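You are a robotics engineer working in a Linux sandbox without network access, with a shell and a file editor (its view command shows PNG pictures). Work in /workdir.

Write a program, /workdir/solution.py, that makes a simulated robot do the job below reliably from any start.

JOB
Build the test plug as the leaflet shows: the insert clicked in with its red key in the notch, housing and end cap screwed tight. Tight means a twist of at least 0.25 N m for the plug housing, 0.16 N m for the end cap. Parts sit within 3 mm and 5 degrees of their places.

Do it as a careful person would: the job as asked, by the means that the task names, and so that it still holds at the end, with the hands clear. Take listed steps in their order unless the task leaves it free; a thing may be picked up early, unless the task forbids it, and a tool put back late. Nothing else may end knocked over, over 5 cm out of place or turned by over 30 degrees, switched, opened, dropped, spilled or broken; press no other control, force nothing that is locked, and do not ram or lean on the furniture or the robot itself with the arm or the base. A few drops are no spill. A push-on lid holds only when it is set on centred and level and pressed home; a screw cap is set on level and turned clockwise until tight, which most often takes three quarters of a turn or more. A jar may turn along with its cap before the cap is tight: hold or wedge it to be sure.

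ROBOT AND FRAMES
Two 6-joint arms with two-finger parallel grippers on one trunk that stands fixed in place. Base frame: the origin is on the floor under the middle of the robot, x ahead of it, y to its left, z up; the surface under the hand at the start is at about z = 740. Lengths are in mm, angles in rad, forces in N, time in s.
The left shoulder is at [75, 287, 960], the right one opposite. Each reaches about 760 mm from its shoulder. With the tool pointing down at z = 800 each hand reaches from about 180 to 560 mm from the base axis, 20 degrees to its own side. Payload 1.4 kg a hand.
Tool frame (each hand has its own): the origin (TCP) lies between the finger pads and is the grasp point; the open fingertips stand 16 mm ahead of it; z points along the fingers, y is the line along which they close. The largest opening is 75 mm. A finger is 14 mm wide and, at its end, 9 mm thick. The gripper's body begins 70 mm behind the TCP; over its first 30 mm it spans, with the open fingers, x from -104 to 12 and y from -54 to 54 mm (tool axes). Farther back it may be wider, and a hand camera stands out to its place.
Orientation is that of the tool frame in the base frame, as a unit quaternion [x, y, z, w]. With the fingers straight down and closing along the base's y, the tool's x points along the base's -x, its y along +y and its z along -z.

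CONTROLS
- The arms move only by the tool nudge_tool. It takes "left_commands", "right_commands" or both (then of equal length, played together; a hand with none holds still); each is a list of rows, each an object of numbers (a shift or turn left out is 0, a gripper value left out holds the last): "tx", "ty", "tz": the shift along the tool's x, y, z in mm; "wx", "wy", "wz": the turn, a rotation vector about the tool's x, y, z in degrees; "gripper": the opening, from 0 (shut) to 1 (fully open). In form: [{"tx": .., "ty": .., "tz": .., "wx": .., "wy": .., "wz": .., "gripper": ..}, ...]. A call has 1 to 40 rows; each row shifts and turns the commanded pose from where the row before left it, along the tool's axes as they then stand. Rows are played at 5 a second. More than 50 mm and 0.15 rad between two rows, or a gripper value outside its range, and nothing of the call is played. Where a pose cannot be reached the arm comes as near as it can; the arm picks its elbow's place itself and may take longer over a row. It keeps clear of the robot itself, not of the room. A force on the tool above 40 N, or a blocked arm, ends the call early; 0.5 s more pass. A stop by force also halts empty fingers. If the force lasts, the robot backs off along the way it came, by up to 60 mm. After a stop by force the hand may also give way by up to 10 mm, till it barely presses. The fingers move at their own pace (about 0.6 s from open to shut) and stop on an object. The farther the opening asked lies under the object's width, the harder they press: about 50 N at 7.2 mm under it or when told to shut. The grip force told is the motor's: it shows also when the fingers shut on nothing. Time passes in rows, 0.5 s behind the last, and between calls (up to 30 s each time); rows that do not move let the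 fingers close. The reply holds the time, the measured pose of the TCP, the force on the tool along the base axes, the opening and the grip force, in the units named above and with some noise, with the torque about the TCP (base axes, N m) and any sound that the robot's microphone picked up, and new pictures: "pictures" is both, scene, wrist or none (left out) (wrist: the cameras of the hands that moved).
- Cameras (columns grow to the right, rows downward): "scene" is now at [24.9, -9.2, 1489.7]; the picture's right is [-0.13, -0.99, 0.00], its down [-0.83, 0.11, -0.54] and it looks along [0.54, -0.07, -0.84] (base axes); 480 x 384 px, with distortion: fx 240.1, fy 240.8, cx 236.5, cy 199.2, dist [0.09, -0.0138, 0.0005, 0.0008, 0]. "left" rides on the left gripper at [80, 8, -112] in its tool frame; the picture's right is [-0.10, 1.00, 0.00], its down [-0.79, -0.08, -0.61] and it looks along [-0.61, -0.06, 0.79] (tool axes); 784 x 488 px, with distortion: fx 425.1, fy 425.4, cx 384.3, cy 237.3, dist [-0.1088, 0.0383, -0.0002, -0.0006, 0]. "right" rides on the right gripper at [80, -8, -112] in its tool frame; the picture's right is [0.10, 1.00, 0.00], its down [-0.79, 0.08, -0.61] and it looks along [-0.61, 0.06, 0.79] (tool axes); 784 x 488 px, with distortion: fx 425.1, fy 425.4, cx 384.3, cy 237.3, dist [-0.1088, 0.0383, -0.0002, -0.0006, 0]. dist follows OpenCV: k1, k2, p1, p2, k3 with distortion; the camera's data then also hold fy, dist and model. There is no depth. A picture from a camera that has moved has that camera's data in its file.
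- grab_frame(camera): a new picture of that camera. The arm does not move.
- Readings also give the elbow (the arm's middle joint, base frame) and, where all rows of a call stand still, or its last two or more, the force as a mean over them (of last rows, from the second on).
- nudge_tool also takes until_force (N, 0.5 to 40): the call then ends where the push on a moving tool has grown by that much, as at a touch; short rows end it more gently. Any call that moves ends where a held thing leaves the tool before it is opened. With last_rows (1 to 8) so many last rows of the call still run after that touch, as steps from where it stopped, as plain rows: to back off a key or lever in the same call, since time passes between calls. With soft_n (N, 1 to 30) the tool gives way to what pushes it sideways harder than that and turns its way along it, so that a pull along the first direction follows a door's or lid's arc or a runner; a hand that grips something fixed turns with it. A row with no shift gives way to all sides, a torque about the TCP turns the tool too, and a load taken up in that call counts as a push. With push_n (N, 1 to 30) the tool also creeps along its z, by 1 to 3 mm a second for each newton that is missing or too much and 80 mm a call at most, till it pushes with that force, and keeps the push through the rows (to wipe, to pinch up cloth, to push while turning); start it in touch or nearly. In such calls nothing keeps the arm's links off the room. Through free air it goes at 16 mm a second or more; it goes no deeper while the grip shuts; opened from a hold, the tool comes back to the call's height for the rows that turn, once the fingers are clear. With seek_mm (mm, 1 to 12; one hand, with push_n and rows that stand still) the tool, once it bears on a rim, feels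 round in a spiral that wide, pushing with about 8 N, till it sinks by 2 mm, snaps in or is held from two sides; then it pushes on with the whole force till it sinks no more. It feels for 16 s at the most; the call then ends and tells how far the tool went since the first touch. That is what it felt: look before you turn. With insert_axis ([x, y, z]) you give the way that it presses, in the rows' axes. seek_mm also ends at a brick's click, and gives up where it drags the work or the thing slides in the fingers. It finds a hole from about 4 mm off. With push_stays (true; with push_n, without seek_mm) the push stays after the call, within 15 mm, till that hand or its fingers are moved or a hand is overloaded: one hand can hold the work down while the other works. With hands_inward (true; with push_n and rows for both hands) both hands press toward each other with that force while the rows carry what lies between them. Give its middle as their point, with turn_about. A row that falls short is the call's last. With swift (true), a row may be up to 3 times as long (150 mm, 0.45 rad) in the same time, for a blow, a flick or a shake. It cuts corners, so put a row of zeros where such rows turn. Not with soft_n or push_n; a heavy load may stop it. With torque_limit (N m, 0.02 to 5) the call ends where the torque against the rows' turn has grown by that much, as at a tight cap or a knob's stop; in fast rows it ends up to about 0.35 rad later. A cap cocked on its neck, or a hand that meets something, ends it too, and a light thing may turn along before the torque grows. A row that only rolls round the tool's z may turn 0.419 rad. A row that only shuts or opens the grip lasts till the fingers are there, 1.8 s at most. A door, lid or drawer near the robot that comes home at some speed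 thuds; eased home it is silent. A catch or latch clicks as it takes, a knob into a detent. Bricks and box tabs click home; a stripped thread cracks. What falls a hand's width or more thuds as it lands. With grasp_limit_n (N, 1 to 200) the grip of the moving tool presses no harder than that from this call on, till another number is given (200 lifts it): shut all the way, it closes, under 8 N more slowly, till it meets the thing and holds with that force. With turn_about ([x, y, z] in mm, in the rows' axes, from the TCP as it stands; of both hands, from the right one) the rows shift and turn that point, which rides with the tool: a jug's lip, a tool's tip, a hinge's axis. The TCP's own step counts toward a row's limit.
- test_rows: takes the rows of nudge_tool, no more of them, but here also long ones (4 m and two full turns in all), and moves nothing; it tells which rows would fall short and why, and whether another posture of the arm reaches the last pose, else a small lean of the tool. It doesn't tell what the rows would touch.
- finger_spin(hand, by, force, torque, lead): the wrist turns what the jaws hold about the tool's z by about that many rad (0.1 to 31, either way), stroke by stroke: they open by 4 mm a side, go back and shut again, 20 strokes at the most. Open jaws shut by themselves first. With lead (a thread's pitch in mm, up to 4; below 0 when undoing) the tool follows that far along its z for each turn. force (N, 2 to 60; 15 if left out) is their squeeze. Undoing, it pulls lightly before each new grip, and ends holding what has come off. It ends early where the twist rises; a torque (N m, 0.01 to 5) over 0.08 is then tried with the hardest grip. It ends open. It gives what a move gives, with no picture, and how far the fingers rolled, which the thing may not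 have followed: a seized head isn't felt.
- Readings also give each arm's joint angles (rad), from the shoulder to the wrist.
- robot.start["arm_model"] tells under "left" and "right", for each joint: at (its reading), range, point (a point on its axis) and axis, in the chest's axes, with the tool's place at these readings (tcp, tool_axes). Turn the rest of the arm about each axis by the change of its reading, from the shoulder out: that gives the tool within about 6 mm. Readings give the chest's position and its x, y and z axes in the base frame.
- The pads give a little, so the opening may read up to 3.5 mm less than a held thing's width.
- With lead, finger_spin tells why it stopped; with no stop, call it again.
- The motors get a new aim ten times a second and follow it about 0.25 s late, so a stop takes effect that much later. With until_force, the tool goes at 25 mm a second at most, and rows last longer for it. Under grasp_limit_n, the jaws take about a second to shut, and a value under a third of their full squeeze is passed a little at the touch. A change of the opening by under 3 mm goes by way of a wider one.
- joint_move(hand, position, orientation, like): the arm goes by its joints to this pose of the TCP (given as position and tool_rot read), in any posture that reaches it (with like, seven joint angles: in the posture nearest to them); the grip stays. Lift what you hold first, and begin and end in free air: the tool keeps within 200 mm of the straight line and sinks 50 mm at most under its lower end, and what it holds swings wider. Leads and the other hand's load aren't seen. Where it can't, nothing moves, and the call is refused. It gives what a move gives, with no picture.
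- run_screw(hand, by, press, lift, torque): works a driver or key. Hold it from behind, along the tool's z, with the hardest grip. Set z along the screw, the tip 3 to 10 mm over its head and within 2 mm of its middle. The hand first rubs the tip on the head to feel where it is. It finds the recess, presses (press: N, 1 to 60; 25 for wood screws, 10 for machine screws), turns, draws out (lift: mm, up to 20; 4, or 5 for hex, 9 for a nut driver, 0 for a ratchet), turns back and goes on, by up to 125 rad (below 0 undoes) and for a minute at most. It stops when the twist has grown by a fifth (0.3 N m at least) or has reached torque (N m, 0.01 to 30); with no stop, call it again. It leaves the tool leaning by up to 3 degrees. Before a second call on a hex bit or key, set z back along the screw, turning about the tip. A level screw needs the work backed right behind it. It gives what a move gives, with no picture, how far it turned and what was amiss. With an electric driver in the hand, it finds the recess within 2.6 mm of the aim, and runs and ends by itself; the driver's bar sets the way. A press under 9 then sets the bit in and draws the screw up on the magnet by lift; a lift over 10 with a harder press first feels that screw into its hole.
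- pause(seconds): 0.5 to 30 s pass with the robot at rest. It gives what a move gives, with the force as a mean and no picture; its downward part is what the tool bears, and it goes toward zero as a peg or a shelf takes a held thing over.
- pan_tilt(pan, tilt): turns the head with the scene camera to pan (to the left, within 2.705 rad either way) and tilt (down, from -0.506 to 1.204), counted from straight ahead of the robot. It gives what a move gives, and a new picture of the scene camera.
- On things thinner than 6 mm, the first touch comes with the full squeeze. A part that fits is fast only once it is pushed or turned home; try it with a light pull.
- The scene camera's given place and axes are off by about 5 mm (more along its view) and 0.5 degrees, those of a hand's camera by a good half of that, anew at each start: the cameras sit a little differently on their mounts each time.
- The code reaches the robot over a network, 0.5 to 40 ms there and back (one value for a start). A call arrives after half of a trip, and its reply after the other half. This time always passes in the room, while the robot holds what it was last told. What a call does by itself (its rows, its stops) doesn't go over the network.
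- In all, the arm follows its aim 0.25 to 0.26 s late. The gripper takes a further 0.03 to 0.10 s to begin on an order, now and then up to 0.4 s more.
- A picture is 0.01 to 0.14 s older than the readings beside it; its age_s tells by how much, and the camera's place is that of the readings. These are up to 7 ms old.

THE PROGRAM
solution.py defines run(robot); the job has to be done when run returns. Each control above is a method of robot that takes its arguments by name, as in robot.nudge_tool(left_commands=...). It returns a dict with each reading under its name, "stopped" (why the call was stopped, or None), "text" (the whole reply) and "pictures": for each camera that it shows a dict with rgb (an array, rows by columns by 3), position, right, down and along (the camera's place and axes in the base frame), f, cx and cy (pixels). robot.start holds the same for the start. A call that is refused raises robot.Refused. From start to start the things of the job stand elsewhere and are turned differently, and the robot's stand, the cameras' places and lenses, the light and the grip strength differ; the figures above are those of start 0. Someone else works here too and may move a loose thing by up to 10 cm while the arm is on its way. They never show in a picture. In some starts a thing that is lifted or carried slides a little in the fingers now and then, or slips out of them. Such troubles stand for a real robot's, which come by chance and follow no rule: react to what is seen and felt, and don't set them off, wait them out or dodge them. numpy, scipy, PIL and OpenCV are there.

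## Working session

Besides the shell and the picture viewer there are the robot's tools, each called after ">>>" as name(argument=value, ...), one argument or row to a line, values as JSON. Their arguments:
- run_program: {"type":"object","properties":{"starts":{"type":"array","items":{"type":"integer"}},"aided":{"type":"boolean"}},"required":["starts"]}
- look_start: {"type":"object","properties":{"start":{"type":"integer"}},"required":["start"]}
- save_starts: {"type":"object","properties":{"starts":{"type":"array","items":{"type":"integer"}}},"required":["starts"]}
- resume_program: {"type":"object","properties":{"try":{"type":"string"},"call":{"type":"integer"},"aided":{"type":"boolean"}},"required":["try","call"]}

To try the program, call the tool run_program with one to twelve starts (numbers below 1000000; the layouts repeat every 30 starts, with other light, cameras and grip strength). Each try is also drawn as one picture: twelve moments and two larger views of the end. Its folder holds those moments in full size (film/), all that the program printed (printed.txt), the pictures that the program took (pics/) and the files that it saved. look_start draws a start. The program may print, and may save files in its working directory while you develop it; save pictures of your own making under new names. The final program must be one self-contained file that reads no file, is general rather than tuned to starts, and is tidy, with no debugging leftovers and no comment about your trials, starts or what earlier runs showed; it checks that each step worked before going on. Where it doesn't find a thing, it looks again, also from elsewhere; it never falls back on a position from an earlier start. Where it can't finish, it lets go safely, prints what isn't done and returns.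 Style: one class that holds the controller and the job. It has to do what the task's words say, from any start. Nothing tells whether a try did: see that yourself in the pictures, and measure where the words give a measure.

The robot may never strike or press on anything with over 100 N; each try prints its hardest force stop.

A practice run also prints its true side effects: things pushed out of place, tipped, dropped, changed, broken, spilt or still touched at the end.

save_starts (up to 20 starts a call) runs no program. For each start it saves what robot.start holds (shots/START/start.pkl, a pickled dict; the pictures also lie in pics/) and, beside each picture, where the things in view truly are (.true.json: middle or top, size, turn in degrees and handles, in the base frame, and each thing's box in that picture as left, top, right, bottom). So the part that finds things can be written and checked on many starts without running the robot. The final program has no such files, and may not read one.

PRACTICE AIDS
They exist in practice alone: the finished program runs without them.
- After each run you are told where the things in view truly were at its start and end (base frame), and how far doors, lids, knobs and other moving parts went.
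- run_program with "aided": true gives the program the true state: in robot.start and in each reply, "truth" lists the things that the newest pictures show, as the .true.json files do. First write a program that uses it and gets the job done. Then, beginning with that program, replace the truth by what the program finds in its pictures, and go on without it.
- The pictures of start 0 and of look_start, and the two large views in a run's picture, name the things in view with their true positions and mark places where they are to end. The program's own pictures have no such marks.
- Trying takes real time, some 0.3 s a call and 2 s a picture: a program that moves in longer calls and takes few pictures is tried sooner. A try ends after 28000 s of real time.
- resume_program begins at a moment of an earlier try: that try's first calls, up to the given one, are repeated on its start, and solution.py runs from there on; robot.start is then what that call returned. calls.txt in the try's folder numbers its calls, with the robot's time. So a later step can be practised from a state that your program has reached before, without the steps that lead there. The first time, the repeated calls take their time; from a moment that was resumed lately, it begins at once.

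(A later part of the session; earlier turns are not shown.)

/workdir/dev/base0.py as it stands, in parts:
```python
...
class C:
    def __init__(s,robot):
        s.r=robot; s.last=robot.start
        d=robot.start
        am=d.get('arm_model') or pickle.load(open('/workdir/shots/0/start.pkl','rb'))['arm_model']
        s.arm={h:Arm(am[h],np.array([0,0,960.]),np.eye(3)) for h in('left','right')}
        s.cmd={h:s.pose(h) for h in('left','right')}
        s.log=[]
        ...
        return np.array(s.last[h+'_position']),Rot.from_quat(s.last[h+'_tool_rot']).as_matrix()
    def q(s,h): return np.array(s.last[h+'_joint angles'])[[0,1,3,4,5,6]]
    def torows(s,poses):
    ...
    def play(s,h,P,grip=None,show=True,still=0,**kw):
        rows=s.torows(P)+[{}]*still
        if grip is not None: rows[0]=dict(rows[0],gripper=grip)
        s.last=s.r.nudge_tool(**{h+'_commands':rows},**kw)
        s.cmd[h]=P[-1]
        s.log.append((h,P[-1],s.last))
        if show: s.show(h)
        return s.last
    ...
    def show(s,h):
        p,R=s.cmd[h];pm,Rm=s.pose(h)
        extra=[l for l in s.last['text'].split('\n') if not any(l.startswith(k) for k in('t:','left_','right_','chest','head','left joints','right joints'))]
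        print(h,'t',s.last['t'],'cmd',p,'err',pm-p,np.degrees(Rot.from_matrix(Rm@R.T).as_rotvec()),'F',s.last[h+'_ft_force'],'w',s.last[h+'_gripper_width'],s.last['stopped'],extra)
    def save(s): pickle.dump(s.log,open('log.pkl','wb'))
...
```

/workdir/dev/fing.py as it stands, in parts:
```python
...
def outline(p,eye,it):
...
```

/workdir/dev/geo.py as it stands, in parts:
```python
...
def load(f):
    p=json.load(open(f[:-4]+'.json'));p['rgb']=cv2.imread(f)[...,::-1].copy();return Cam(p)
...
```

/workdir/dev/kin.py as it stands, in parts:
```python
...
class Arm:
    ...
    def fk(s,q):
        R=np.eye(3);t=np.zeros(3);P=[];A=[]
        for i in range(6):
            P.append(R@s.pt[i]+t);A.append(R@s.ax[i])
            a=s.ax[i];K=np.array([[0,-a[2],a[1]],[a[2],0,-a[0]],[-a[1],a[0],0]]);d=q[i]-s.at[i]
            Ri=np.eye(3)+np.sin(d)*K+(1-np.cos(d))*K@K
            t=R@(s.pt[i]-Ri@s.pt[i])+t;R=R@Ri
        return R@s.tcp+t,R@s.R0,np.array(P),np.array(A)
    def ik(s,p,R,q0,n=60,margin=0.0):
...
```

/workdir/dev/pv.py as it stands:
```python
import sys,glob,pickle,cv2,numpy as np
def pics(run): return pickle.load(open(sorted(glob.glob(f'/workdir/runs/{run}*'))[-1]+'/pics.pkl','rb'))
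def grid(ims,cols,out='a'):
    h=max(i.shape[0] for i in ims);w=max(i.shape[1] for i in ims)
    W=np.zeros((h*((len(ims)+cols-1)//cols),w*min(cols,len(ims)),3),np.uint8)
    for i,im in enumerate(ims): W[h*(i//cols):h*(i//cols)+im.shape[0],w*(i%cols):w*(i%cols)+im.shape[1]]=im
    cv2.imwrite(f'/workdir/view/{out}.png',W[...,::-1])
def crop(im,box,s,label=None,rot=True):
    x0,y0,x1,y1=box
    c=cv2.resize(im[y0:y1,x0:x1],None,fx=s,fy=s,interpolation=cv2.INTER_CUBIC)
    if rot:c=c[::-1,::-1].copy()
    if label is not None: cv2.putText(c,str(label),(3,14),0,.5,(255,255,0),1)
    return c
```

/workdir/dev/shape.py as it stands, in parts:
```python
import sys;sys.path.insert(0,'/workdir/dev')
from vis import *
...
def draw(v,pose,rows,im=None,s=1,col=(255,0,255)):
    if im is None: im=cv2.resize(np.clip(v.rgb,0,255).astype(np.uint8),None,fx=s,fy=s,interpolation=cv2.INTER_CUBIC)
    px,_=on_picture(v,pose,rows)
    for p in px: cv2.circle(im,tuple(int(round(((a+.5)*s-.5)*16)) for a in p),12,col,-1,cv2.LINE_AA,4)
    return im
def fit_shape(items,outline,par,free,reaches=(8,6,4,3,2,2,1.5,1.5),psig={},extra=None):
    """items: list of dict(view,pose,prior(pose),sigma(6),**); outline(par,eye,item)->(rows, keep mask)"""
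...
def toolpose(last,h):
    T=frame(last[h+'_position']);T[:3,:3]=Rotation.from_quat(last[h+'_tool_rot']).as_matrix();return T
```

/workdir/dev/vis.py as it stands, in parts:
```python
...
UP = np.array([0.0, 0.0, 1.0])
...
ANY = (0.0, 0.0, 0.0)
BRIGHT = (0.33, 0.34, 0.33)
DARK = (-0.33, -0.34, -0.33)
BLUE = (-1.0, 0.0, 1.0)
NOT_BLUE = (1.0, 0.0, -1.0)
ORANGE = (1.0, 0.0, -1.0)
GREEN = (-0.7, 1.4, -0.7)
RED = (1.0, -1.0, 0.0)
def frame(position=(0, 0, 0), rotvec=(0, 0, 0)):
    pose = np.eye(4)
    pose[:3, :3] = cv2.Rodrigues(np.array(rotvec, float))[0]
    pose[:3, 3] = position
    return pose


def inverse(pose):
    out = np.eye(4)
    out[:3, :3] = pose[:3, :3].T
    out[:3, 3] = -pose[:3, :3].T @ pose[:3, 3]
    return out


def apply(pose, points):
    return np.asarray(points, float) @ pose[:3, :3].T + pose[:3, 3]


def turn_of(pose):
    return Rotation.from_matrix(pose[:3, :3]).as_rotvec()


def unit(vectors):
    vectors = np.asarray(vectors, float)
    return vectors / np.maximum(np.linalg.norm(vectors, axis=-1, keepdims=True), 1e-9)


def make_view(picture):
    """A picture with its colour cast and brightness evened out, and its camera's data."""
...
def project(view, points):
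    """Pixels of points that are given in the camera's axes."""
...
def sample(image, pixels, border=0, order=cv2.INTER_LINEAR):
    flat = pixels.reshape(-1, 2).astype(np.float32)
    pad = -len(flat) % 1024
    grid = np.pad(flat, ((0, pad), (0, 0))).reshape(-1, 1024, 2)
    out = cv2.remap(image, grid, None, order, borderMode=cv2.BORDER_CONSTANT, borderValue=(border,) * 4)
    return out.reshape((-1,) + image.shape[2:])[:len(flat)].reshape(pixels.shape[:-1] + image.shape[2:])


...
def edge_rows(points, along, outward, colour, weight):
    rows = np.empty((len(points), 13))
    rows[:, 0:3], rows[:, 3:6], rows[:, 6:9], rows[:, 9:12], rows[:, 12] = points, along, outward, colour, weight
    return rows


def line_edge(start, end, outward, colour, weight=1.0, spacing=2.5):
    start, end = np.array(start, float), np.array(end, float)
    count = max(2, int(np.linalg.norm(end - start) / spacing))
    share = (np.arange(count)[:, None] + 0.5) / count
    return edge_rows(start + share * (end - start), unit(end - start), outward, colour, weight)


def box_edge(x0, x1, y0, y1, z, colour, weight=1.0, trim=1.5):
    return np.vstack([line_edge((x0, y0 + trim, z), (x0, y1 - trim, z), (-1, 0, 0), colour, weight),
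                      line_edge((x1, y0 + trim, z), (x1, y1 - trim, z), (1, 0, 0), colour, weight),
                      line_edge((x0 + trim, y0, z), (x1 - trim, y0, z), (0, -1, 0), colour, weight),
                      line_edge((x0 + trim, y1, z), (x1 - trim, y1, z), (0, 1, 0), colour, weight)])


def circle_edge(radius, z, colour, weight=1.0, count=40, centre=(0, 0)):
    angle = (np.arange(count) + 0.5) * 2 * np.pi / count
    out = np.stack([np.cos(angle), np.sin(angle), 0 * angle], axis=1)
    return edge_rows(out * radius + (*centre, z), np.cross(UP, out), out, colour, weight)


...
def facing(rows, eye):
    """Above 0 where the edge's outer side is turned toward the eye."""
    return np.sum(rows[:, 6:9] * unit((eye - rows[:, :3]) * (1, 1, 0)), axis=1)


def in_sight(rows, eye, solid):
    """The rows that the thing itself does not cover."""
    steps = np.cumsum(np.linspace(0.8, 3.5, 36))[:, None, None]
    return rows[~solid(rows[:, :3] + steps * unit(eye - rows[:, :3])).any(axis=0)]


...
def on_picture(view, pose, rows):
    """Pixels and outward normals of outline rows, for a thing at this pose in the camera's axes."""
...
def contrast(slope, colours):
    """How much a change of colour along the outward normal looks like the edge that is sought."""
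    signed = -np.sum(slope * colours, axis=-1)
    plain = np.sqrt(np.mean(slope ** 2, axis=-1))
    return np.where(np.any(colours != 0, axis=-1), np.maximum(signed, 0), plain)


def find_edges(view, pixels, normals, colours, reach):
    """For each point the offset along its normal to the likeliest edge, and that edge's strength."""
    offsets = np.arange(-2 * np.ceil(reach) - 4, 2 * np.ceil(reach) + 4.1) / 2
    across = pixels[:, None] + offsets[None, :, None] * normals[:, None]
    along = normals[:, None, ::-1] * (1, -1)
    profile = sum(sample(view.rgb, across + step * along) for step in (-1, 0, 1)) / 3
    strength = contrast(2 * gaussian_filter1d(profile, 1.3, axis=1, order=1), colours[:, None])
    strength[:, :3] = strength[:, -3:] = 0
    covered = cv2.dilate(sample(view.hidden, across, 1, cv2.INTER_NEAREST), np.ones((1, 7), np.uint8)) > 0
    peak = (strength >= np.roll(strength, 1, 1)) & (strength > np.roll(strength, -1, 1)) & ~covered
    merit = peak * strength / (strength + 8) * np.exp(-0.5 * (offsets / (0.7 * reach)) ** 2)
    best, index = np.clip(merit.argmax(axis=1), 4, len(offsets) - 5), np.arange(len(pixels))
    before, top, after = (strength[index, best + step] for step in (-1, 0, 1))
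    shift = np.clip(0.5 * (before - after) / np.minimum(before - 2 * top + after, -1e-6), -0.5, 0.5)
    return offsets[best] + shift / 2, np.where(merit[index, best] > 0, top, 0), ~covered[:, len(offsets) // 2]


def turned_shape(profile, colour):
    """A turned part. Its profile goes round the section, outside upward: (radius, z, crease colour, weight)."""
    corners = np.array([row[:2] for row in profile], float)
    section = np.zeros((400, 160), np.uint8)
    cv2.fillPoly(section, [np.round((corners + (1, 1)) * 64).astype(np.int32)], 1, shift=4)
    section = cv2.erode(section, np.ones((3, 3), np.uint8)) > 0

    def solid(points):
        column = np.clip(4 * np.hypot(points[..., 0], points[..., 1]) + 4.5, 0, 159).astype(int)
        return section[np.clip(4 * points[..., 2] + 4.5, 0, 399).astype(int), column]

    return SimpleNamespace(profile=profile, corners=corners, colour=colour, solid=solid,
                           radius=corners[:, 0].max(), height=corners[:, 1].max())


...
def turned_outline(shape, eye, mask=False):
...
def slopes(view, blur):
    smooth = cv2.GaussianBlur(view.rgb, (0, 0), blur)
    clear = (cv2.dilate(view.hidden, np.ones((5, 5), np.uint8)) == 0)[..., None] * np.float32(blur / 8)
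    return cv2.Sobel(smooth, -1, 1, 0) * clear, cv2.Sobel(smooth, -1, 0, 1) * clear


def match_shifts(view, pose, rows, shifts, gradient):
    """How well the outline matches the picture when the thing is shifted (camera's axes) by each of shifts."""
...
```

```bash
cd /workdir; cat >> dev/vis.py <<'E'


def fit(view, outline, pose, sigma, prior=None, reaches=(6, 4, 3, 2, 1.5, 1.5), pivot=(0, 0, 0)):
    """Moves a thing's pose (camera's axes) till its outline lies on the picture's edges.

    sigma tells how far the pivot may shift, and the thing turn, from prior, along the thing's own axes.
    The result holds the pose, the share of the outline that was found, and the share that was in view.
    """
    to_pivot = frame(pivot)
    prior = (pose if prior is None else prior) @ to_pivot
    stiffness = 1 / np.array(sigma, float) ** 2
    for reach in reaches:
        rows = outline(inverse(pose)[:3, 3])
        pixels, normals = on_picture(view, pose, rows)
        offset, strength, shown = find_edges(view, pixels, normals, rows[:, 9:12], reach)
        local = rows[:, :3] - pivot
        moves = [np.broadcast_to(axis, local.shape) for axis in np.eye(3)] + [np.cross(axis, local) for axis in np.eye(3)]
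        moved = project(view, apply(pose, rows[:, :3] + 1e-4 * np.array(moves)))
        jacobian = np.sum((moved - pixels) * normals, axis=-1).T / 1e-4
        gap = inverse(pose @ to_pivot) @ prior
        pull = stiffness * np.r_[gap[:3, 3], turn_of(gap)]
        step = np.zeros(6)
        for _ in range(3):
            weight = (rows[:, 12] * shown * strength / (strength + 5) / max(0.7, 0.4 * reach) ** 2
                      / (1 + ((offset - jacobian @ step) / (0.4 * reach)) ** 2) ** 2)
            information = jacobian.T @ (jacobian * weight[:, None]) + np.diag(stiffness)
            step = np.linalg.solve(information, jacobian.T @ (weight * offset) + pull)
        pose = pose @ to_pivot @ frame(step[:3], step[3:]) @ inverse(to_pivot)
    found = strength / (strength + 2) * np.exp(-0.5 * ((offset - jacobian @ step) / 0.9) ** 2)
    seen = np.sum(rows[:, 12] * shown)
    return SimpleNamespace(pose=pose, score=np.sum(rows[:, 12] * shown * found) / max(seen, 1e-6),
                           share=seen / rows[:, 12].sum(), spread=np.sqrt(np.diag(np.linalg.inv(information))))


FINGER_TIP, FINGER_HEEL, FINGER_ROOT = (5.2, 0.15, 16.0), (-5.3, 0.1, 15.8), (-43.8, 0.4, -27.7)
FINGER_NAIL, FINGER_KNEE = (6.2, 2.6, 16.0), (6.0, 7.7, -11.6)


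def finger_points(points, side, opening):
    return (np.array(points) + (0, opening / 2, 0)) * (1, side, 1)


def finger_outline(opening):
    rows = []
    for side in (-1, 1):
        tip, heel, root, nail, knee = finger_points(
            [FINGER_TIP, FINGER_HEEL, FINGER_ROOT, FINGER_NAIL, FINGER_KNEE], side, opening)
        for start, end, first, last, count, outward in ((tip, heel, 0.2, 0.8, 4, (0, -side, 0)),
                                                        (heel, root, 0.05, 0.4, 10, (0, -side, 0)),
                                                        (nail, knee, 0.1, 0.9, 16, (0, side, 0)),
                                                        (tip, nail, 0.3, 0.7, 3, (1, 0, 0))):
            points = start + np.linspace(first, last, count)[:, None] * (end - start)
            rows.append(edge_rows(points, unit(end - start), outward, DARK, 1.0))
    return np.vstack(rows)


def grid_of(xs, ys, zs):
    return np.stack(np.meshgrid(xs, ys, zs), axis=-1).reshape(-1, 3)


def find_mount(view, mount, opening):
    """The hand camera's true place in the tool's axes, from where the fingertips stand in its picture."""
    rows, tool = finger_outline(opening), inverse(mount)
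    shifts = grid_of(np.arange(-9, 9.1, 0.5), np.arange(-9, 9.1, 0.5), np.arange(-9, 9.1, 3))
    first = frame(shifts[match_shifts(view, tool, rows, shifts, slopes(view, 1.5)).argmax()]) @ tool
    result = fit(view, lambda eye: rows, first, (3, 3, 3, 0.005, 0.005, 0.005), tool, (4, 3, 2, 1.5, 1.5))
    return inverse(result.pose), result.score


def hide(view, points, margin):
    """Marks the convex hull of points (camera's axes) as covered."""
    hull = cv2.convexHull(np.round(project(view, points)).astype(np.int32))
    cv2.fillConvexPoly(view.hidden, hull, 1)
    cv2.polylines(view.hidden, [hull], True, 1, 2 * margin + 1)


def hide_gripper(view, mount, opening):
    for side in (-1, 1):
        for points in ([FINGER_TIP, FINGER_HEEL, FINGER_NAIL, FINGER_KNEE, FINGER_ROOT],
                       [FINGER_KNEE, FINGER_ROOT, (8, 25, -53), (8, 25, -70), (-60, 0, -60), (6, 0, -70)]):
            hide(view, apply(inverse(mount), finger_points(points, side, opening)), 2)
    hide(view, apply(inverse(mount), grid_of((9, -40), (-62, 62), (-59, -72))), 2)


PLATE, BLOCK, FLANGE, RIM = 8.0, 32.4, 58.7, 71.8


def fixture_solid(points):
    radius, z = np.hypot(points[..., 0], points[..., 1]), points[..., 2]
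    block = (np.abs(points[..., 0]) < 30.3) & (np.abs(points[..., 1]) < 37) & (z < BLOCK - 0.4)
    return block | (radius < 21) & (z < FLANGE - 0.3) | (radius < 16.6) & (radius > 13.9) & (z < RIM - 0.3)


def fixture_outline(eye, built=0):
    """The fixture's edges; built is the height up to which the plug stands on it."""
    top, low = (box_edge(-49.85, 49.85, -65, 65, z, BLUE, weight, 4) for z, weight in ((PLATE, 1), (PLATE - 4.2, 0.15)))
    block = box_edge(-29.9, 29.9, -36.2, 36.2, BLOCK, NOT_BLUE, 0.7, 2)
    rows = [top[facing(top, eye) < 0], low[facing(low, eye) > 0], block[facing(block, eye) < 0],
            box_edge(34.2, 46.5, -28.6, 28.6, PLATE, BRIGHT)]
    rows += [circle_edge(1.96, 12.45, DARK, 1.5, 8, (x, y)) for x in (-38.3, 38.3) for y in (-53.5, 53.5)]
    rows += [line_edge((22, side * 2.5, BLOCK), (28.5, side * 2.5, BLOCK), (0, side, 0), RED, 1, 1.5) for side in (-1, 1)]
    if not built:
        rows += [circle_edge(13.6, RIM, DARK), circle_edge(16.8, RIM, ANY, 0.3)]
        return in_sight(np.vstack(rows), eye, fixture_solid)
    return in_sight(np.vstack(rows), eye, lambda points: fixture_solid(points) | (
        (np.hypot(points[..., 0], points[..., 1]) < 22) & (points[..., 2] < built) & (points[..., 2] > BLOCK + 10)))
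E
cat > dev/armerr.py <<'E'
from shape import *; from pv import *
from kin import Arm
MOUNT={'left':frame([79.92,7.87,-112.06],[-0.496,-0.5474,1.6015]),'right':frame([80.08,-7.96,-111.48],[-0.5335,-0.4835,1.4155])}
d=pickle.load(open('shots/1/start.pkl','rb'))
mount,sc=find_mount(make_view(d['pictures']['left']),MOUNT['left'],d['left_gripper_width']);print(sc)
F=frame([318.5,-35.7,740],[0,0,np.radians(135)])
def findfix(v,F):
    M=inverse(v.pose)@F;rows=fixture_outline(inverse(M)[:3,3]);g=np.arange(-25,25.1,1.5);D=grid_of(g,g,[-10,0,10])@M[:3,:3].T
    M=frame(D[match_shifts(v,M,rows,D,slopes(v,3)).argmax()])@M
    return fit(v,fixture_outline,M,[20,20,20,.1,.1,.1],reaches=(12,8,6,4,3,2,1.5,1.5),pivot=(0,0,RIM))
if __name__=='__main__':
  import time
  for run in('007','006'):
    for i,p in enumerate(pics(run)):
        if p['name']!='fix':continue
        v=make_view(p['pic']);hide_gripper(v,mount,p['last']['left_gripper_width']);t=time.time();r=findfix(v,F)
        true=F@inverse(r.pose)@inverse(mount);read=v.pose@inverse(MOUNT['left'])
        rim=apply(read@mount@r.pose,[0,0,RIM])
        if run=='006' or i%2==0 or i>20: print(i,'%.2f %.2f'%(r.score,r.share),'read',read[:3,3],'rim by readings',rim,'rot',np.degrees(turn_of(true@inverse(read))),r.spread*[1,1,1,57,57,57] if run=='006' else '')
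    print(time.time()-t)
E
python3 dev/armerr.py| sed 's/  */ /g'
```

```text
0.9147871393198225
0 0.80 0.83 read [336.12 -44.72 851.51] rim by readings [316.79 -39.74 815.8 ] rot [ 0.62 -0.11 1.61] 
2 0.81 0.84 read [336.2 -44.72 850.35] rim by readings [317.92 -40.59 815.51] rot [0.96 0.11 1.59] 
4 0.82 0.89 read [332.19 -40.48 846.95] rim by readings [317.51 -40.4 815.76] rot [ 0.82 -0.03 1.6 ] 
6 0.80 0.86 read [334.48 -43.6 850.37] rim by readings [317.5 -40.46 815.84] rot [ 0.85 -0.02 1.61] 
8 0.81 0.81 read [337.48 -45.91 851.99] rim by readings [318.42 -40.09 815.81] rot [0.95 0.04 1.54] 
10 0.80 0.81 read [337.22 -46.4 851.55] rim by readings [317.98 -40.3 815.7 ] rot [ 0.79 -0.04 1.59] 
12 0.81 0.84 read [336.61 -44.56 850.01] rim by readings [318.33 -39.83 815.64] rot [0.91 0.03 1.48] 
14 0.81 0.84 read [337.26 -44.19 850.01] rim by readings [318.92 -39.47 815.62] rot [1. 0.04 1.45] 
16 0.81 0.84 read [337.7 -43.82 850. ] rim by readings [319.3 -39.27 815.62] rot [0.95 0.03 1.39] 
18 0.80 0.85 read [336.29 -44.65 849.82] rim by readings [318.03 -40.24 815.64] rot [ 0.85 -0.01 1.56] 
20 0.80 0.85 read [335.76 -45.07 849.81] rim by readings [317.62 -40.5 815.6 ] rot [ 0.86 -0.02 1.6 ] 
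21 0.80 0.84 read [335.32 -45.73 850.28] rim by readings [317.61 -40.44 815.81] rot [ 0.87 -0.02 1.58] 
22 0.80 0.84 read [336.9 -45.47 851.13] rim by readings [319.02 -39.98 816.21] rot [1.01 0.08 1.43] 
23 0.80 0.84 read [335.68 -45.74 850.81] rim by readings [318.01 -40.48 815.58] rot [0.89 0.03 1.54] 
24 0.80 0.85 read [335.01 -45.24 852.32] rim by readings [317.99 -40.55 815.38] rot [0.94 0.01 1.53] 
25 0.80 0.85 read [334.91 -44.55 851.27] rim by readings [318.41 -40.38 815.58] rot [0.99 0.04 1.52] 
26 0.80 0.85 read [335.29 -44.31 852.38] rim by readings [318.43 -39.73 815.44] rot [ 0.81 -0.06 1.45] 
27 0.74 0.87 read [ 239.85 -101.6 783.26] rim by readings [319.1 -42.65 816.06] rot [ 1.25 -0.41 1.73] 
0.545032262802124
0 0.86 0.48 read [348.05 -64.06 929.47] rim by readings [320.58 -39.93 814.95] rot [1.15 0.33 1.46] [0.16 0.11 0.38 0.1 0.11 0.09]
1 0.81 0.71 read [340.19 -53.04 862.51] rim by readings [319.48 -39.4 815.73] rot [ 1.02 -0.02 1.39] [0.11 0.08 0.18 0.07 0.08 0.07]
2 0.80 0.66 read [323.9 -33.92 863.64] rim by readings [318.93 -41.8 816.77] rot [0.62 0.6 1.4 ] [0.17 0.08 0.15 0.07 0.09 0.08]
3 0.86 0.79 read [325.08 -59.21 861.7 ] rim by readings [317.53 -41.85 815.67] rot [ 0.88 -0.1 1.63] [0.08 0.08 0.14 0.06 0.07 0.06]
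4 0.77 0.85 read [314.99 -43.37 861.77] rim by readings [318.18 -42.77 816.29] rot [0.93 0.35 1.37] [0.08 0.13 0.17 0.07 0.07 0.07]
5 0.86 0.77 read [325.36 -60.66 861.6 ] rim by readings [317.91 -41.44 815.71] rot [0.82 0.02 1.6 ] [0.08 0.08 0.16 0.06 0.07 0.06]
6 0.84 0.71 read [345.29 -34.88 858.18] rim by readings [316.7 -39.03 815.56] rot [0.74 0.34 1.39] [0.08 0.07 0.15 0.06 0.07 0.05]
7 0.85 0.70 read [341.94 -18.37 858.06] rim by readings [317.82 -38.97 816.64] rot [1.14 0.38 1.25] [0.08 0.08 0.18 0.06 0.07 0.07]
8 0.89 0.17 read [382.4 -98.06 835.78] rim by readings [317.66 -39.95 815.2 ] rot [1.14 1.66 1.29] [1.34 1.79 1.04 1.07 1.17 0.33]
9 0.80 0.62 read [318.31 -27.78 864.73] rim by readings [319.63 -42.18 817.24] rot [0.38 0.73 1.28] [0.21 0.08 0.14 0.07 0.09 0.09]
0.576153039932251
```

```bash
cd /workdir
cat >> dev/vis.py <<'E'


def ring_outline(eye):
    middle = circle_edge(19.0, 2.0, GREEN)
    across = unit(np.cross(middle[:, 3:6], eye - middle[:, :3]))
    return np.vstack([edge_rows(middle[:, :3] + side * 2.0 * across, middle[:, 3:6], side * across, GREEN, 1.0)
                      for side in (-1, 1)])


SHAPES = {
    "insert": turned_shape([(-1, 0, ANY, 0), (13, 0, ANY, 0.5), (13, 37.5, ANY, 0.5), (9.25, 37.5, ANY, 0.3),
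                            (9.25, 42.8, ANY, 0.5), (-1, 42.8, ANY, 0)], BLUE),
    "sleeve": turned_shape([(9.9, 0, DARK, 0.4), (12.5, 0, ANY, 0.5), (12.5, 22, BRIGHT, 1), (9.9, 22, DARK, 1.5)], ANY),
    "housing": turned_shape([(17, 0, ANY, 0), (21, 0, ANY, 0.5), (21, 32.6, ANY, 0), (17, 50, ANY, 1), (12.4, 50, ANY, 0),
                             (12.4, 62, ANY, 1), (9, 62, DARK, 1.5), (9, 46, ANY, 0)], ANY),
    "cap": turned_shape([(-1, 0, ANY, 0), (17, 0, ANY, 0.5), (17, 16, ANY, 0.3), (15.3, 20, ANY, 0.7), (-1, 20, ANY, 0)], ORANGE),
}


def outline_of(name):
    return ring_outline if name == "ring" else lambda eye: turned_outline(SHAPES[name], eye)
E
cat > dev/exp.py <<'E'
import sys;sys.path.insert(0,'/workdir/dev')
from shape import *
from kin import Arm
DOWN=np.diag([-1.,1,-1,1])
MOUNT={'left':frame([79.92,7.87,-112.06],[-0.496,-0.5474,1.6015]),'right':frame([80.08,-7.96,-111.48],[-0.5335,-0.4835,1.4155])}
rad=np.radians
def orient(p,az,tilt=0): return frame(p,[0,0,rad(az)])@frame(rotvec=[0,-rad(tilt),0])@DOWN
def desc(T): return '%s tilt %s'%(T[:3,3],np.degrees(T[:2,2]))
LOG=open('out.txt','a') if 'runs' in __import__('os').getcwd() else None
def log(*a): print(*a,file=LOG,flush=True)
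class X:
    def __init__(s,robot,start,F):
        s.r=robot;s.last=robot.start;d=pickle.load(open(f'/workdir/shots/{start}/start.pkl','rb'));s.d=d
        s.arm={h:Arm(d['arm_model'][h],np.array([0,0,960.]),np.eye(3)) for h in MOUNT}
        s.mount={h:find_mount(make_view(d['pictures'][h]),MOUNT[h],d[h+'_gripper_width'])[0] for h in MOUNT}
        s.E={h:np.eye(4) for h in MOUNT};s.off={h:np.zeros(3) for h in MOUNT};s.F=F;s.pics=[];s.n=0
    def read(s,h): return toolpose(s.last,h)
    def tool(s,h):
        T=s.read(h);p=T[:3,3]+s.off[h];T=s.E[h]@T;T[:3,3]=p;return T
    def toread(s,h,T):
        p=T[:3,3]-s.off[h];T=inverse(s.E[h])@T;T[:3,3]=p;return T
    def q(s,h): return np.array(s.last[h+'_joint angles'])[[0,1,3,4,5,6]]
    def call(s,name,**kw):
        s.last=getattr(s.r,name)(**kw);s.n+=1;return s.last
    def extra(s): return [l for l in s.last['text'].split('\n') if not any(l.startswith(k) for k in('t:','left_','right_','chest','head','left joints','right joints'))]
    def play(s,h,P,grip=None,still=0,**kw):
        rows=[]
        for a,b in zip(P,P[1:]):
            D=inverse(a)@b;rows.append(dict(zip(('tx','ty','tz','wx','wy','wz'),map(float,np.r_[D[:3,3],np.degrees(turn_of(D))]))))
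        rows+=[{} for _ in range(still)]
        if grip is not None: rows[0]['gripper']=grip/75
        s.call('nudge_tool',**{h+'_commands':rows},**kw)
        if s.extra(): log('   !',s.n,s.extra())
    def go(s,h,T,**kw):
        a=s.arm[h];T=s.toread(h,T);q0=s.q(h);q1,e=a.ik(T[:3,3],T[:3,:3],q0,margin=0.03)
        if e>1: log('UNREACH',h,T[:3,3],e,q1)
        for n in range(1,41):
            P=[]
            for k in range(n+1):
                p,R=a.fk(q0+(q1-q0)*k/n)[:2];M=frame(p);M[:3,:3]=R;P.append(M)
            if all(np.linalg.norm(b[:3,3]-a_[:3,3])<42 and np.linalg.norm(turn_of(inverse(a_)@b))<0.13 for a_,b in zip(P,P[1:])): break
        s.play(h,P,**kw)
    def lin(s,h,T,step=20,gain=1,**kw):
        A=s.read(h);T=s.toread(h,T);d=(T[:3,3]-A[:3,3])*gain;w=turn_of(inverse(A)@T)*gain
        n=max(1,int(np.ceil(max(np.linalg.norm(d)/step,np.linalg.norm(w)/.1))))
        s.play(h,[frame(d*k/n)@A@frame(rotvec=w*k/n) for k in range(n+1)],**kw)
    def settle(s,h,T,tol=0.6,ztol=1.5,gain=.6,n=12):
        for i in range(n):
            e=s.tool(h)[:3,3]-T[:3,3]
            if np.hypot(*e[:2])<tol and abs(e[2])<ztol:break
            s.lin(h,T,gain=gain)
        log('   settle',i,s.tool(h)[:3,3]-T[:3,3])
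    def grip(s,h,w,force=None,rows=6):
        s.play(h,[],grip=w,still=rows,**({'grasp_limit_n':force} if force else {}));log('   grip',s.last[h+'_gripper_width'],s.last[h+'_grip_force'])
    def snap(s,h,name=None):
        r=s.r.grab_frame(camera=h);s.n+=1;s.truth={t['name']:t for t in r.get('truth',[])}
        s.pics.append(dict(name=name,h=h,pic=r['pictures'][h],last={k:v for k,v in s.last.items() if k!='pictures'},truth=r.get('truth')));pickle.dump(s.pics,open('pics.pkl','wb'))
        v=make_view(r['pictures'][h]);hide_gripper(v,s.mount[h],s.last[h+'_gripper_width']);s.v=v;s.im=None;return v
    def mark(s,r,ol):
        s.im=draw(s.v,r.pose,ol(inverse(r.pose)[:3,3]),s.im,2);cv2.imwrite('ov%02d.png'%(len(s.pics)-1),s.im[...,::-1])
    def cam(s,h): return s.tool(h)@s.mount[h]
    def fixture(s,h,v,built=0,span=25):
        ol=lambda eye:fixture_outline(eye,built)
        M=inverse(s.cam(h))@s.F;rows=ol(inverse(M)[:3,3]);g=np.arange(-span,span+.1,1.5);D=grid_of(g,g,[-10,0,10] if span>10 else [0])@M[:3,:3].T
        M=frame(D[match_shifts(v,M,rows,D,slopes(v,3)).argmax()])@M
        r=fit(v,ol,M,[20,20,20,.1,.1,.1],reaches=(12,8,6,4,3,2,1.5,1.5),pivot=(0,0,RIM));s.mark(r,ol)
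        T=s.F@inverse(r.pose)@inverse(s.mount[h]);A=s.read(h);s.off[h]=T[:3,3]-A[:3,3];s.E[h]=frame(rotvec=turn_of(T@inverse(A)))
        log('   fixture %.2f %.2f'%(r.score,r.share),s.off[h],np.degrees(turn_of(s.E[h])))
    def find(s,h,v,name,W,span=20,sig=(15,15,15,.05,.05,.001)):
        ol=outline_of(name);M=inverse(s.cam(h))@W;rows=ol(inverse(M)[:3,3]);g=np.arange(-span,span+.1,.7);D=grid_of(g,g,[-6,0,6] if span>8 else [-3,0,3])@M[:3,:3].T
        M2=frame(D[match_shifts(v,M,rows,D,slopes(v,1.5)).argmax()])@M
        r=fit(v,ol,M2,sig,M,pivot=(0,0,15));s.mark(r,ol);W=s.cam(h)@r.pose
        log('   find',name,'%.2f %.2f'%(r.score,r.share),desc(W),r.spread*[1,1,1,57,57,57]);return W
    def hidepart(s,h,v,name,W):
        R,H=(21,4) if name=='ring' else (SHAPES[name].radius,SHAPES[name].height)
        hide(v,apply(inverse(s.cam(h))@W,np.vstack([circle_edge(R,z,ANY)[:,:3] for z in(0,H)])),3)
    def tr(s,name):
        t=s.truth.get(name);log('   TRUTH',name,t and (t['centre'],t['yaw'],t['tilt']))
    def state(s,h,tag=''): log(tag,'n',s.n,desc(s.tool(h)),'F',s.last[h+'_ft_force'],'M',s.last[h+'_moment'],'w',s.last[h+'_gripper_width'])
    def park(s,h):
        a=s.arm[h];q=s.q(h).copy();q[1:]=[-0.25,1.75,1.25,1.57,0]
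        for q0 in(q[0],-1.):
            q[0]=q0;p,R=a.fk(q)[:2];M=frame(p);M[:3,:3]=R;s.go(h,M)
    def save(s,tag): pickle.dump((s.E,s.off,getattr(s,'G',None)),open(f'/workdir/dev/st_{tag}.pkl','wb'));log('SAVE',tag,'call',s.n)
    def load(s,tag): s.E,s.off,s.G=pickle.load(open(f'/workdir/dev/st_{tag}.pkl','rb'))
def up(T,d): return frame([0,0,d])@T
def seat(s,h,name,z,az,built=0,hover=8):
    "hover held part over fixture, measure, align"
    W=s.F@frame([0,0,z])
    for it in range(2):
        cur=s.tool(h)@s.G
        # keep tool azimuth az, part upright
        T=orient([0,0,0],az,s.tilt);ax=(T@s.G)[:3,2];T=frame(rotvec=np.cross(ax,UP))@T
        T[:3,3]=W[:3,3]-(T@s.G)[:3,3]
        if it==0: s.go(h,up(T,hover+35));s.lin(h,up(T,hover))
        else: s.lin(h,up(T,hover))
        v=s.snap(h,name+'_over');P=s.find(h,v,name,s.tool(h)@s.G,4,(3,3,3,.05,.05,.001));s.G=inverse(s.tool(h))@P
        s.hidepart(h,v,name,P);s.fixture(h,v,built,8);log('   part in fixture',desc(inverse(s.F)@s.tool(h)@s.G),'G',desc(s.G))
    T=orient([0,0,0],az,s.tilt);ax=(T@s.G)[:3,2];T=frame(rotvec=np.cross(ax,UP))@T;T[:3,3]=W[:3,3]-(T@s.G)[:3,3]
    return T
def pick(s,h,name,W,az,zg,width,force,tilt=0):
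    s.tilt=tilt
    T=orient(W[:3,3]+zg*UP,az,tilt)
    s.go(h,up(T,110),grip=width);s.lin(h,up(T,45)@frame([-10,0,0]))
    v=s.snap(h,name+'_table');W=s.find(h,v,name,W)
    G0=orient([0,0,zg],az,tilt);Wz=frame(W[:3,3],np.cross(UP,W[:3,2]));T=Wz@G0
    s.lin(h,up(T,15));s.settle(h,up(T,15),1,3);s.lin(h,T,step=5);s.settle(h,T,1,1)
    v=s.snap(h,name+'_between');W=s.find(h,v,name,W,6)
    s.grip(h,0,force,8);s.G=inverse(s.tool(h))@W
    s.lin(h,up(s.tool(h),30),step=10);s.lin(h,up(s.tool(h),70))
    v=s.snap(h,name+'_held');P=s.find(h,v,name,s.tool(h)@s.G,4,(3,3,3,.05,.05,.001));log('   G',desc(s.G));s.G=inverse(s.tool(h))@P;log('   G',desc(s.G))
E
cat > solution.py <<'E'
exec(open('/workdir/dev/exp.py').read())
def run(robot):
    s=X(robot,1,frame([318.5,-35.7,742],[0,0,rad(135)]))
    s.park('left');h='right'
    s.go(h,orient([318,-36,900],0));s.fixture(h,s.snap(h,'fix'))
    pick(s,h,'ring',frame([422,-170,755]),-47,2+11,60,10)
    s.tr('sealing ring')
    T=seat(s,h,'ring',RIM,-20);s.tr('sealing ring')
    s.settle(h,up(T,4));s.save('ring_over')
    s.lin(h,up(T,-8),step=2);s.state(h,'down');s.snap(h,'ring_down');s.tr('sealing ring')
    s.grip(h,55);s.snap(h,'ring_rel');s.tr('sealing ring')
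    s.lin(h,up(T,60));s.fixture(h,s.snap(h,'ring_done'));s.tr('sealing ring');s.find(h,s.v,'ring',s.F@frame([0,0,FLANGE]),3)
    s.save('ring_done')
E
cat > dev/ov.py <<'E'
import sys,glob;sys.path.insert(0,'/workdir/dev')
from pv import *
import os
d=sorted(glob.glob(f'/workdir/runs/{sys.argv[1]}*'))[-1];P=pickle.load(open(d+'/pics.pkl','rb'))
ims=[]
for i in map(int,sys.argv[2].split(',')):
    f=d+'/ov%02d.png'%i
    im=cv2.imread(f)[...,::-1] if os.path.exists(f) else cv2.resize(P[i]['pic']['rgb'],None,fx=2,fy=2,interpolation=cv2.INTER_CUBIC)
    ims.append(crop(im,(520,60,1040,620),float(sys.argv[3]) if len(sys.argv)>3 else .75,f"{i} {P[i]['name']}"))
grid(ims,4)
E
```

```text
(no output)
```

>>> run_program(
  starts=[1],
  aided=true,
)

```text
start 1: the program ran to its end; ended at 38 s after 35 calls; force stops 0; side effects: none; picture: runs/008_start1/film.png
truly, at the start (base frame, mm): sealing ring middle [422.0, -170.0, 757.0], turned -137.0 degrees; spacer sleeve middle [245.0, -207.0, 751.0], turned -64.0 degrees; contact insert middle [398.0, 104.0, 765.0], turned -14.0 degrees; plug housing middle [493.0, -42.0, 776.0], turned -113.0 degrees; end cap middle [337.0, -300.0, 755.0], turned -128.0 degrees; leaflet middle [500.0, -370.0, 873.0], turned -138.0 degrees; peg board middle [422.0, -170.0, 747.0], turned -137.0 degrees
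truly, at the end (base frame, mm): sealing ring middle [321.0, -36.0, 815.0], turned -111.0 degrees; spacer sleeve middle [245.0, -207.0, 751.0], turned -64.0 degrees; contact insert middle [398.0, 104.0, 765.0], turned -14.0 degrees; plug housing middle [493.0, -42.0, 776.0], turned -113.0 degrees; end cap middle [337.0, -300.0, 755.0], turned -128.0 degrees; peg board middle [422.0, -170.0, 747.0], turned -137.0 degrees; leaflet middle [500.0, -370.0, 873.0], turned -138.0 degrees
```

```bash
cd /workdir; cat runs/008_start1/out.txt | sed 's/  */ /g'; python3 dev/ov.py 008 1,2,3,4,5,6,7,8
```

```text
 fixture 0.83 0.88 [ 2.03 -9.47 -1.86] [-1.18 1.68 -3.22]
 find ring 0.78 1.00 [ 421.99 -177.38 754.62] tilt [-0.58 1.84] [0.21 0.2 0.65 0.87 0.91 0.06]
 settle 0 [ 0.37 -0.3 0.73]
 settle 0 [0.27 0.4 0.13]
 find ring 0.68 1.00 [ 420.92 -174.64 753.91] tilt [-0.51 2.09] [0.19 0.17 0.47 0.61 0.6 0.06]
 grip 41.4 12.1
 find ring 0.75 0.85 [ 417.01 -176.91 852.34] tilt [1.64 2.25] [0.27 0.23 0.68 0.63 0.6 0.06]
 G [ 2.25 2.51 11.31] tilt [-0.12 -0.03]
 G [3.08 0.02 9.22] tilt [-1.15 0.9 ]
 TRUTH sealing ring ([418.0, -172.0, 853.0], -137.0, 2)
 find ring 0.62 0.85 [318.63 -33.76 827.59] tilt [ 1.27 -0.58] [0.29 0.27 0.68 0.7 0.67 0.06]
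 fixture 0.86 0.56 [ 2.57 -9. -3.14] [-1.74 1.64 -3.06]
 part in fixture [ 1.17 -2.11 84.3 ] tilt [-0.89 -0.87] G [ 3.46 -0.12 8.46] tilt [-2.92 1.54]
 find ring 0.58 0.85 [317.14 -36.21 817.46] tilt [ 2.05 -0.5 ] [0.31 0.28 0.7 0.62 0.73 0.06]
 fixture 0.88 0.57 [ 2.05 -9.09 -3.44] [-1.57 1.87 -2.87]
 part in fixture [ 0.94 1.76 75.18] tilt [-2.09 -1.14] G [ 3.46 -0.15 8.77] tilt [-4.32 1.32]
 TRUTH sealing ring ([319.0, -37.0, 817.0], -111.0, 1)
 settle 10 [-0.35 -0.38 -0.04]
SAVE ring_over call 29
down n 30 [321.05 -36.89 823.36] tilt [ 4.68 -0.17] F [-0.1, 0.3, 4.1] M [-0.06, 0.06, 0.03] w 41.4
 TRUTH sealing ring ([321.0, -36.0, 815.0], -111.0, 15)
 grip 55.4 0.0
 TRUTH sealing ring ([321.0, -36.0, 815.0], -111.0, 15)
 fixture 0.74 0.81 [ 2.02 -8.63 -3.46] [-1.13 1.63 -2.91]
 TRUTH sealing ring ([321.0, -36.0, 815.0], -111.0, 15)
 find ring 0.37 1.00 [321.89 -36.74 809.91] tilt [ 3.18 -2.46] [0.44 0.31 1.07 1.17 1.46 0.06]
SAVE ring_done call 35
```

View /workdir/view/a.png

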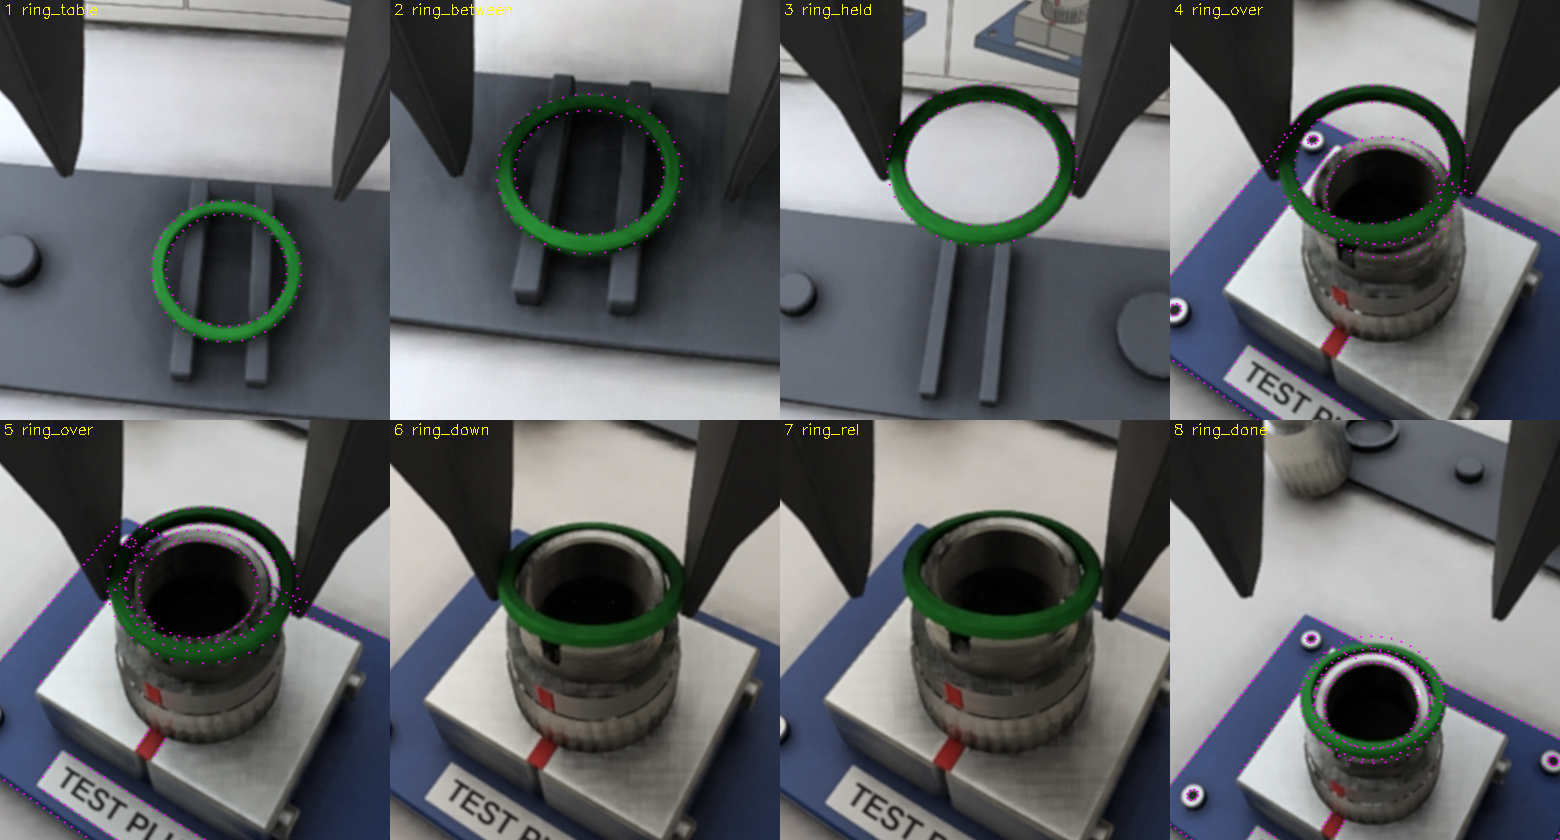

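```bash
cd /workdir; python3 - <<'E'
s=open('dev/vis.py').read()
a=s.index('def find_edges');b=s.index('def turned_shape')
s=s[:a]+'''def find_edges(view, pixels, normals, colours, reach):
    """For each point the offset along its normal to the likeliest edge, that edge's strength, and if it is in view."""
    offsets = np.arange(-2 * np.ceil(reach) - 5, 2 * np.ceil(reach) + 5.1) / 2
    across = pixels[:, None] + offsets[None, :, None] * normals[:, None]
    along = normals[:, None, ::-1] * (1, -1)
    profile = sum(sample(view.rgb, across + step * along, order=cv2.INTER_CUBIC) for step in (-1, 0, 1)) / 3
    sharp = np.sqrt(np.mean(gaussian_filter1d(profile, 1.3, axis=1, order=1) ** 2, axis=-1))
    strength = np.minimum(2 * sharp, contrast(5 * gaussian_filter1d(profile, 2.5, axis=1, order=1), colours[:, None]))
    strength[:, :4] = strength[:, -4:] = 0
    covered = cv2.dilate(sample(view.hidden, across, 1, cv2.INTER_NEAREST), np.ones((1, 7), np.uint8)) > 0
    peak = (sharp >= np.roll(sharp, 1, 1)) & (sharp > np.roll(sharp, -1, 1)) & ~covered
    merit = peak * strength / (strength + 8) * np.exp(-0.5 * (offsets / (0.7 * reach)) ** 2)
    best, index = np.clip(merit.argmax(axis=1), 4, len(offsets) - 5), np.arange(len(pixels))
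    before, top, after = (sharp[index, best + step] for step in (-1, 0, 1))
    shift = np.clip(0.5 * (before - after) / np.minimum(before - 2 * top + after, -1e-6), -0.5, 0.5)
    return (offsets[best] + shift / 2, np.where(merit[index, best] > 0, strength[index, best], 0),
            ~covered[:, len(offsets) // 2])


'''+s[b:]
open('dev/vis.py','w').write(s)
E
cat > dev/t2.py <<'E'
from exp import *; from pv import *
import vis
P=pics('008');d=pickle.load(open('shots/1/start.pkl','rb'));h='right'
mount=find_mount(make_view(d['pictures'][h]),MOUNT[h],d[h+'_gripper_width'])[0]
def ro(p,eye,it):
    middle=circle_edge(p['R'],2.0,GREEN);across=unit(np.cross(middle[:,3:6],eye-middle[:,:3]))
    R=np.vstack([edge_rows(middle[:,:3]+side*p['r']*across,middle[:,3:6],side*across,GREEN,1.) for side in(-1,1)]);return R,np.ones(len(R),bool)
ims=[];its=[]
for i,G in((2,[2.25,2.5,11.3]),(3,[3,0,9]),(4,[3,0,9]),(5,[3,0,9])):
    v=make_view(P[i]['pic']);hide_gripper(v,mount,P[i]['last'][h+'_gripper_width'])
    M=inverse(mount)@frame(G)@DOWN;r=fit(v,ring_outline,M,[3,3,3,.05,.05,.001]);print(i,r.score,desc(mount@r.pose))
    it=dict(view=v,pose=r.pose,prior=r.pose,sigma=[3,3,3,.05,.05,.001]);fit_shape([it],ro,dict(R=19,r=2),['r'],reaches=(2,2,1.5,1.5));print('   ',desc(mount@it['pose']),it['score'],it['rms'])
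    im=draw(v,it['pose'],it['rows'],s=5);c=project(v,apply(it['pose'],[0,0,2]))*5;ims.append(crop(im,(int(c[0]-370),int(c[1]-300),int(c[0]+370),int(c[1]+300)),1,i))
grid(ims[1:3],2)
E
python3 dev/t2.py
```

```text
2 0.4371547088003308 [ 2.3   1.33 13.22] tilt [2.28 2.03]
{'r': '1.76±0.06'}
    [ 2.24  1.06 13.42] tilt [1.72 1.77] 0.6 0.48207609458220846
3 0.8642432493846526 [ 2.87 -0.07  9.53] tilt [-1.74  1.06]
{'r': '2.05±0.03'}
    [ 2.93 -0.07  9.47] tilt [-1.66  1.07] 0.9852941176470589 0.2683586122775038
4 0.8010605716557704 [ 2.77 -0.08  9.69] tilt [-1.34  0.99]
{'r': '2.05±0.03'}
    [ 2.84 -0.06  9.54] tilt [-1.66  1.15] 0.9852941176470589 0.3472065111699665
5 0.7333012669292915 [ 2.7  -0.12  9.91] tilt [-2.93  0.72]
{'r': '2.04±0.03'}
    [ 2.85 -0.14  9.68] tilt [-3.22  0.71] 0.9264705882352942 0.27420584335774745
```

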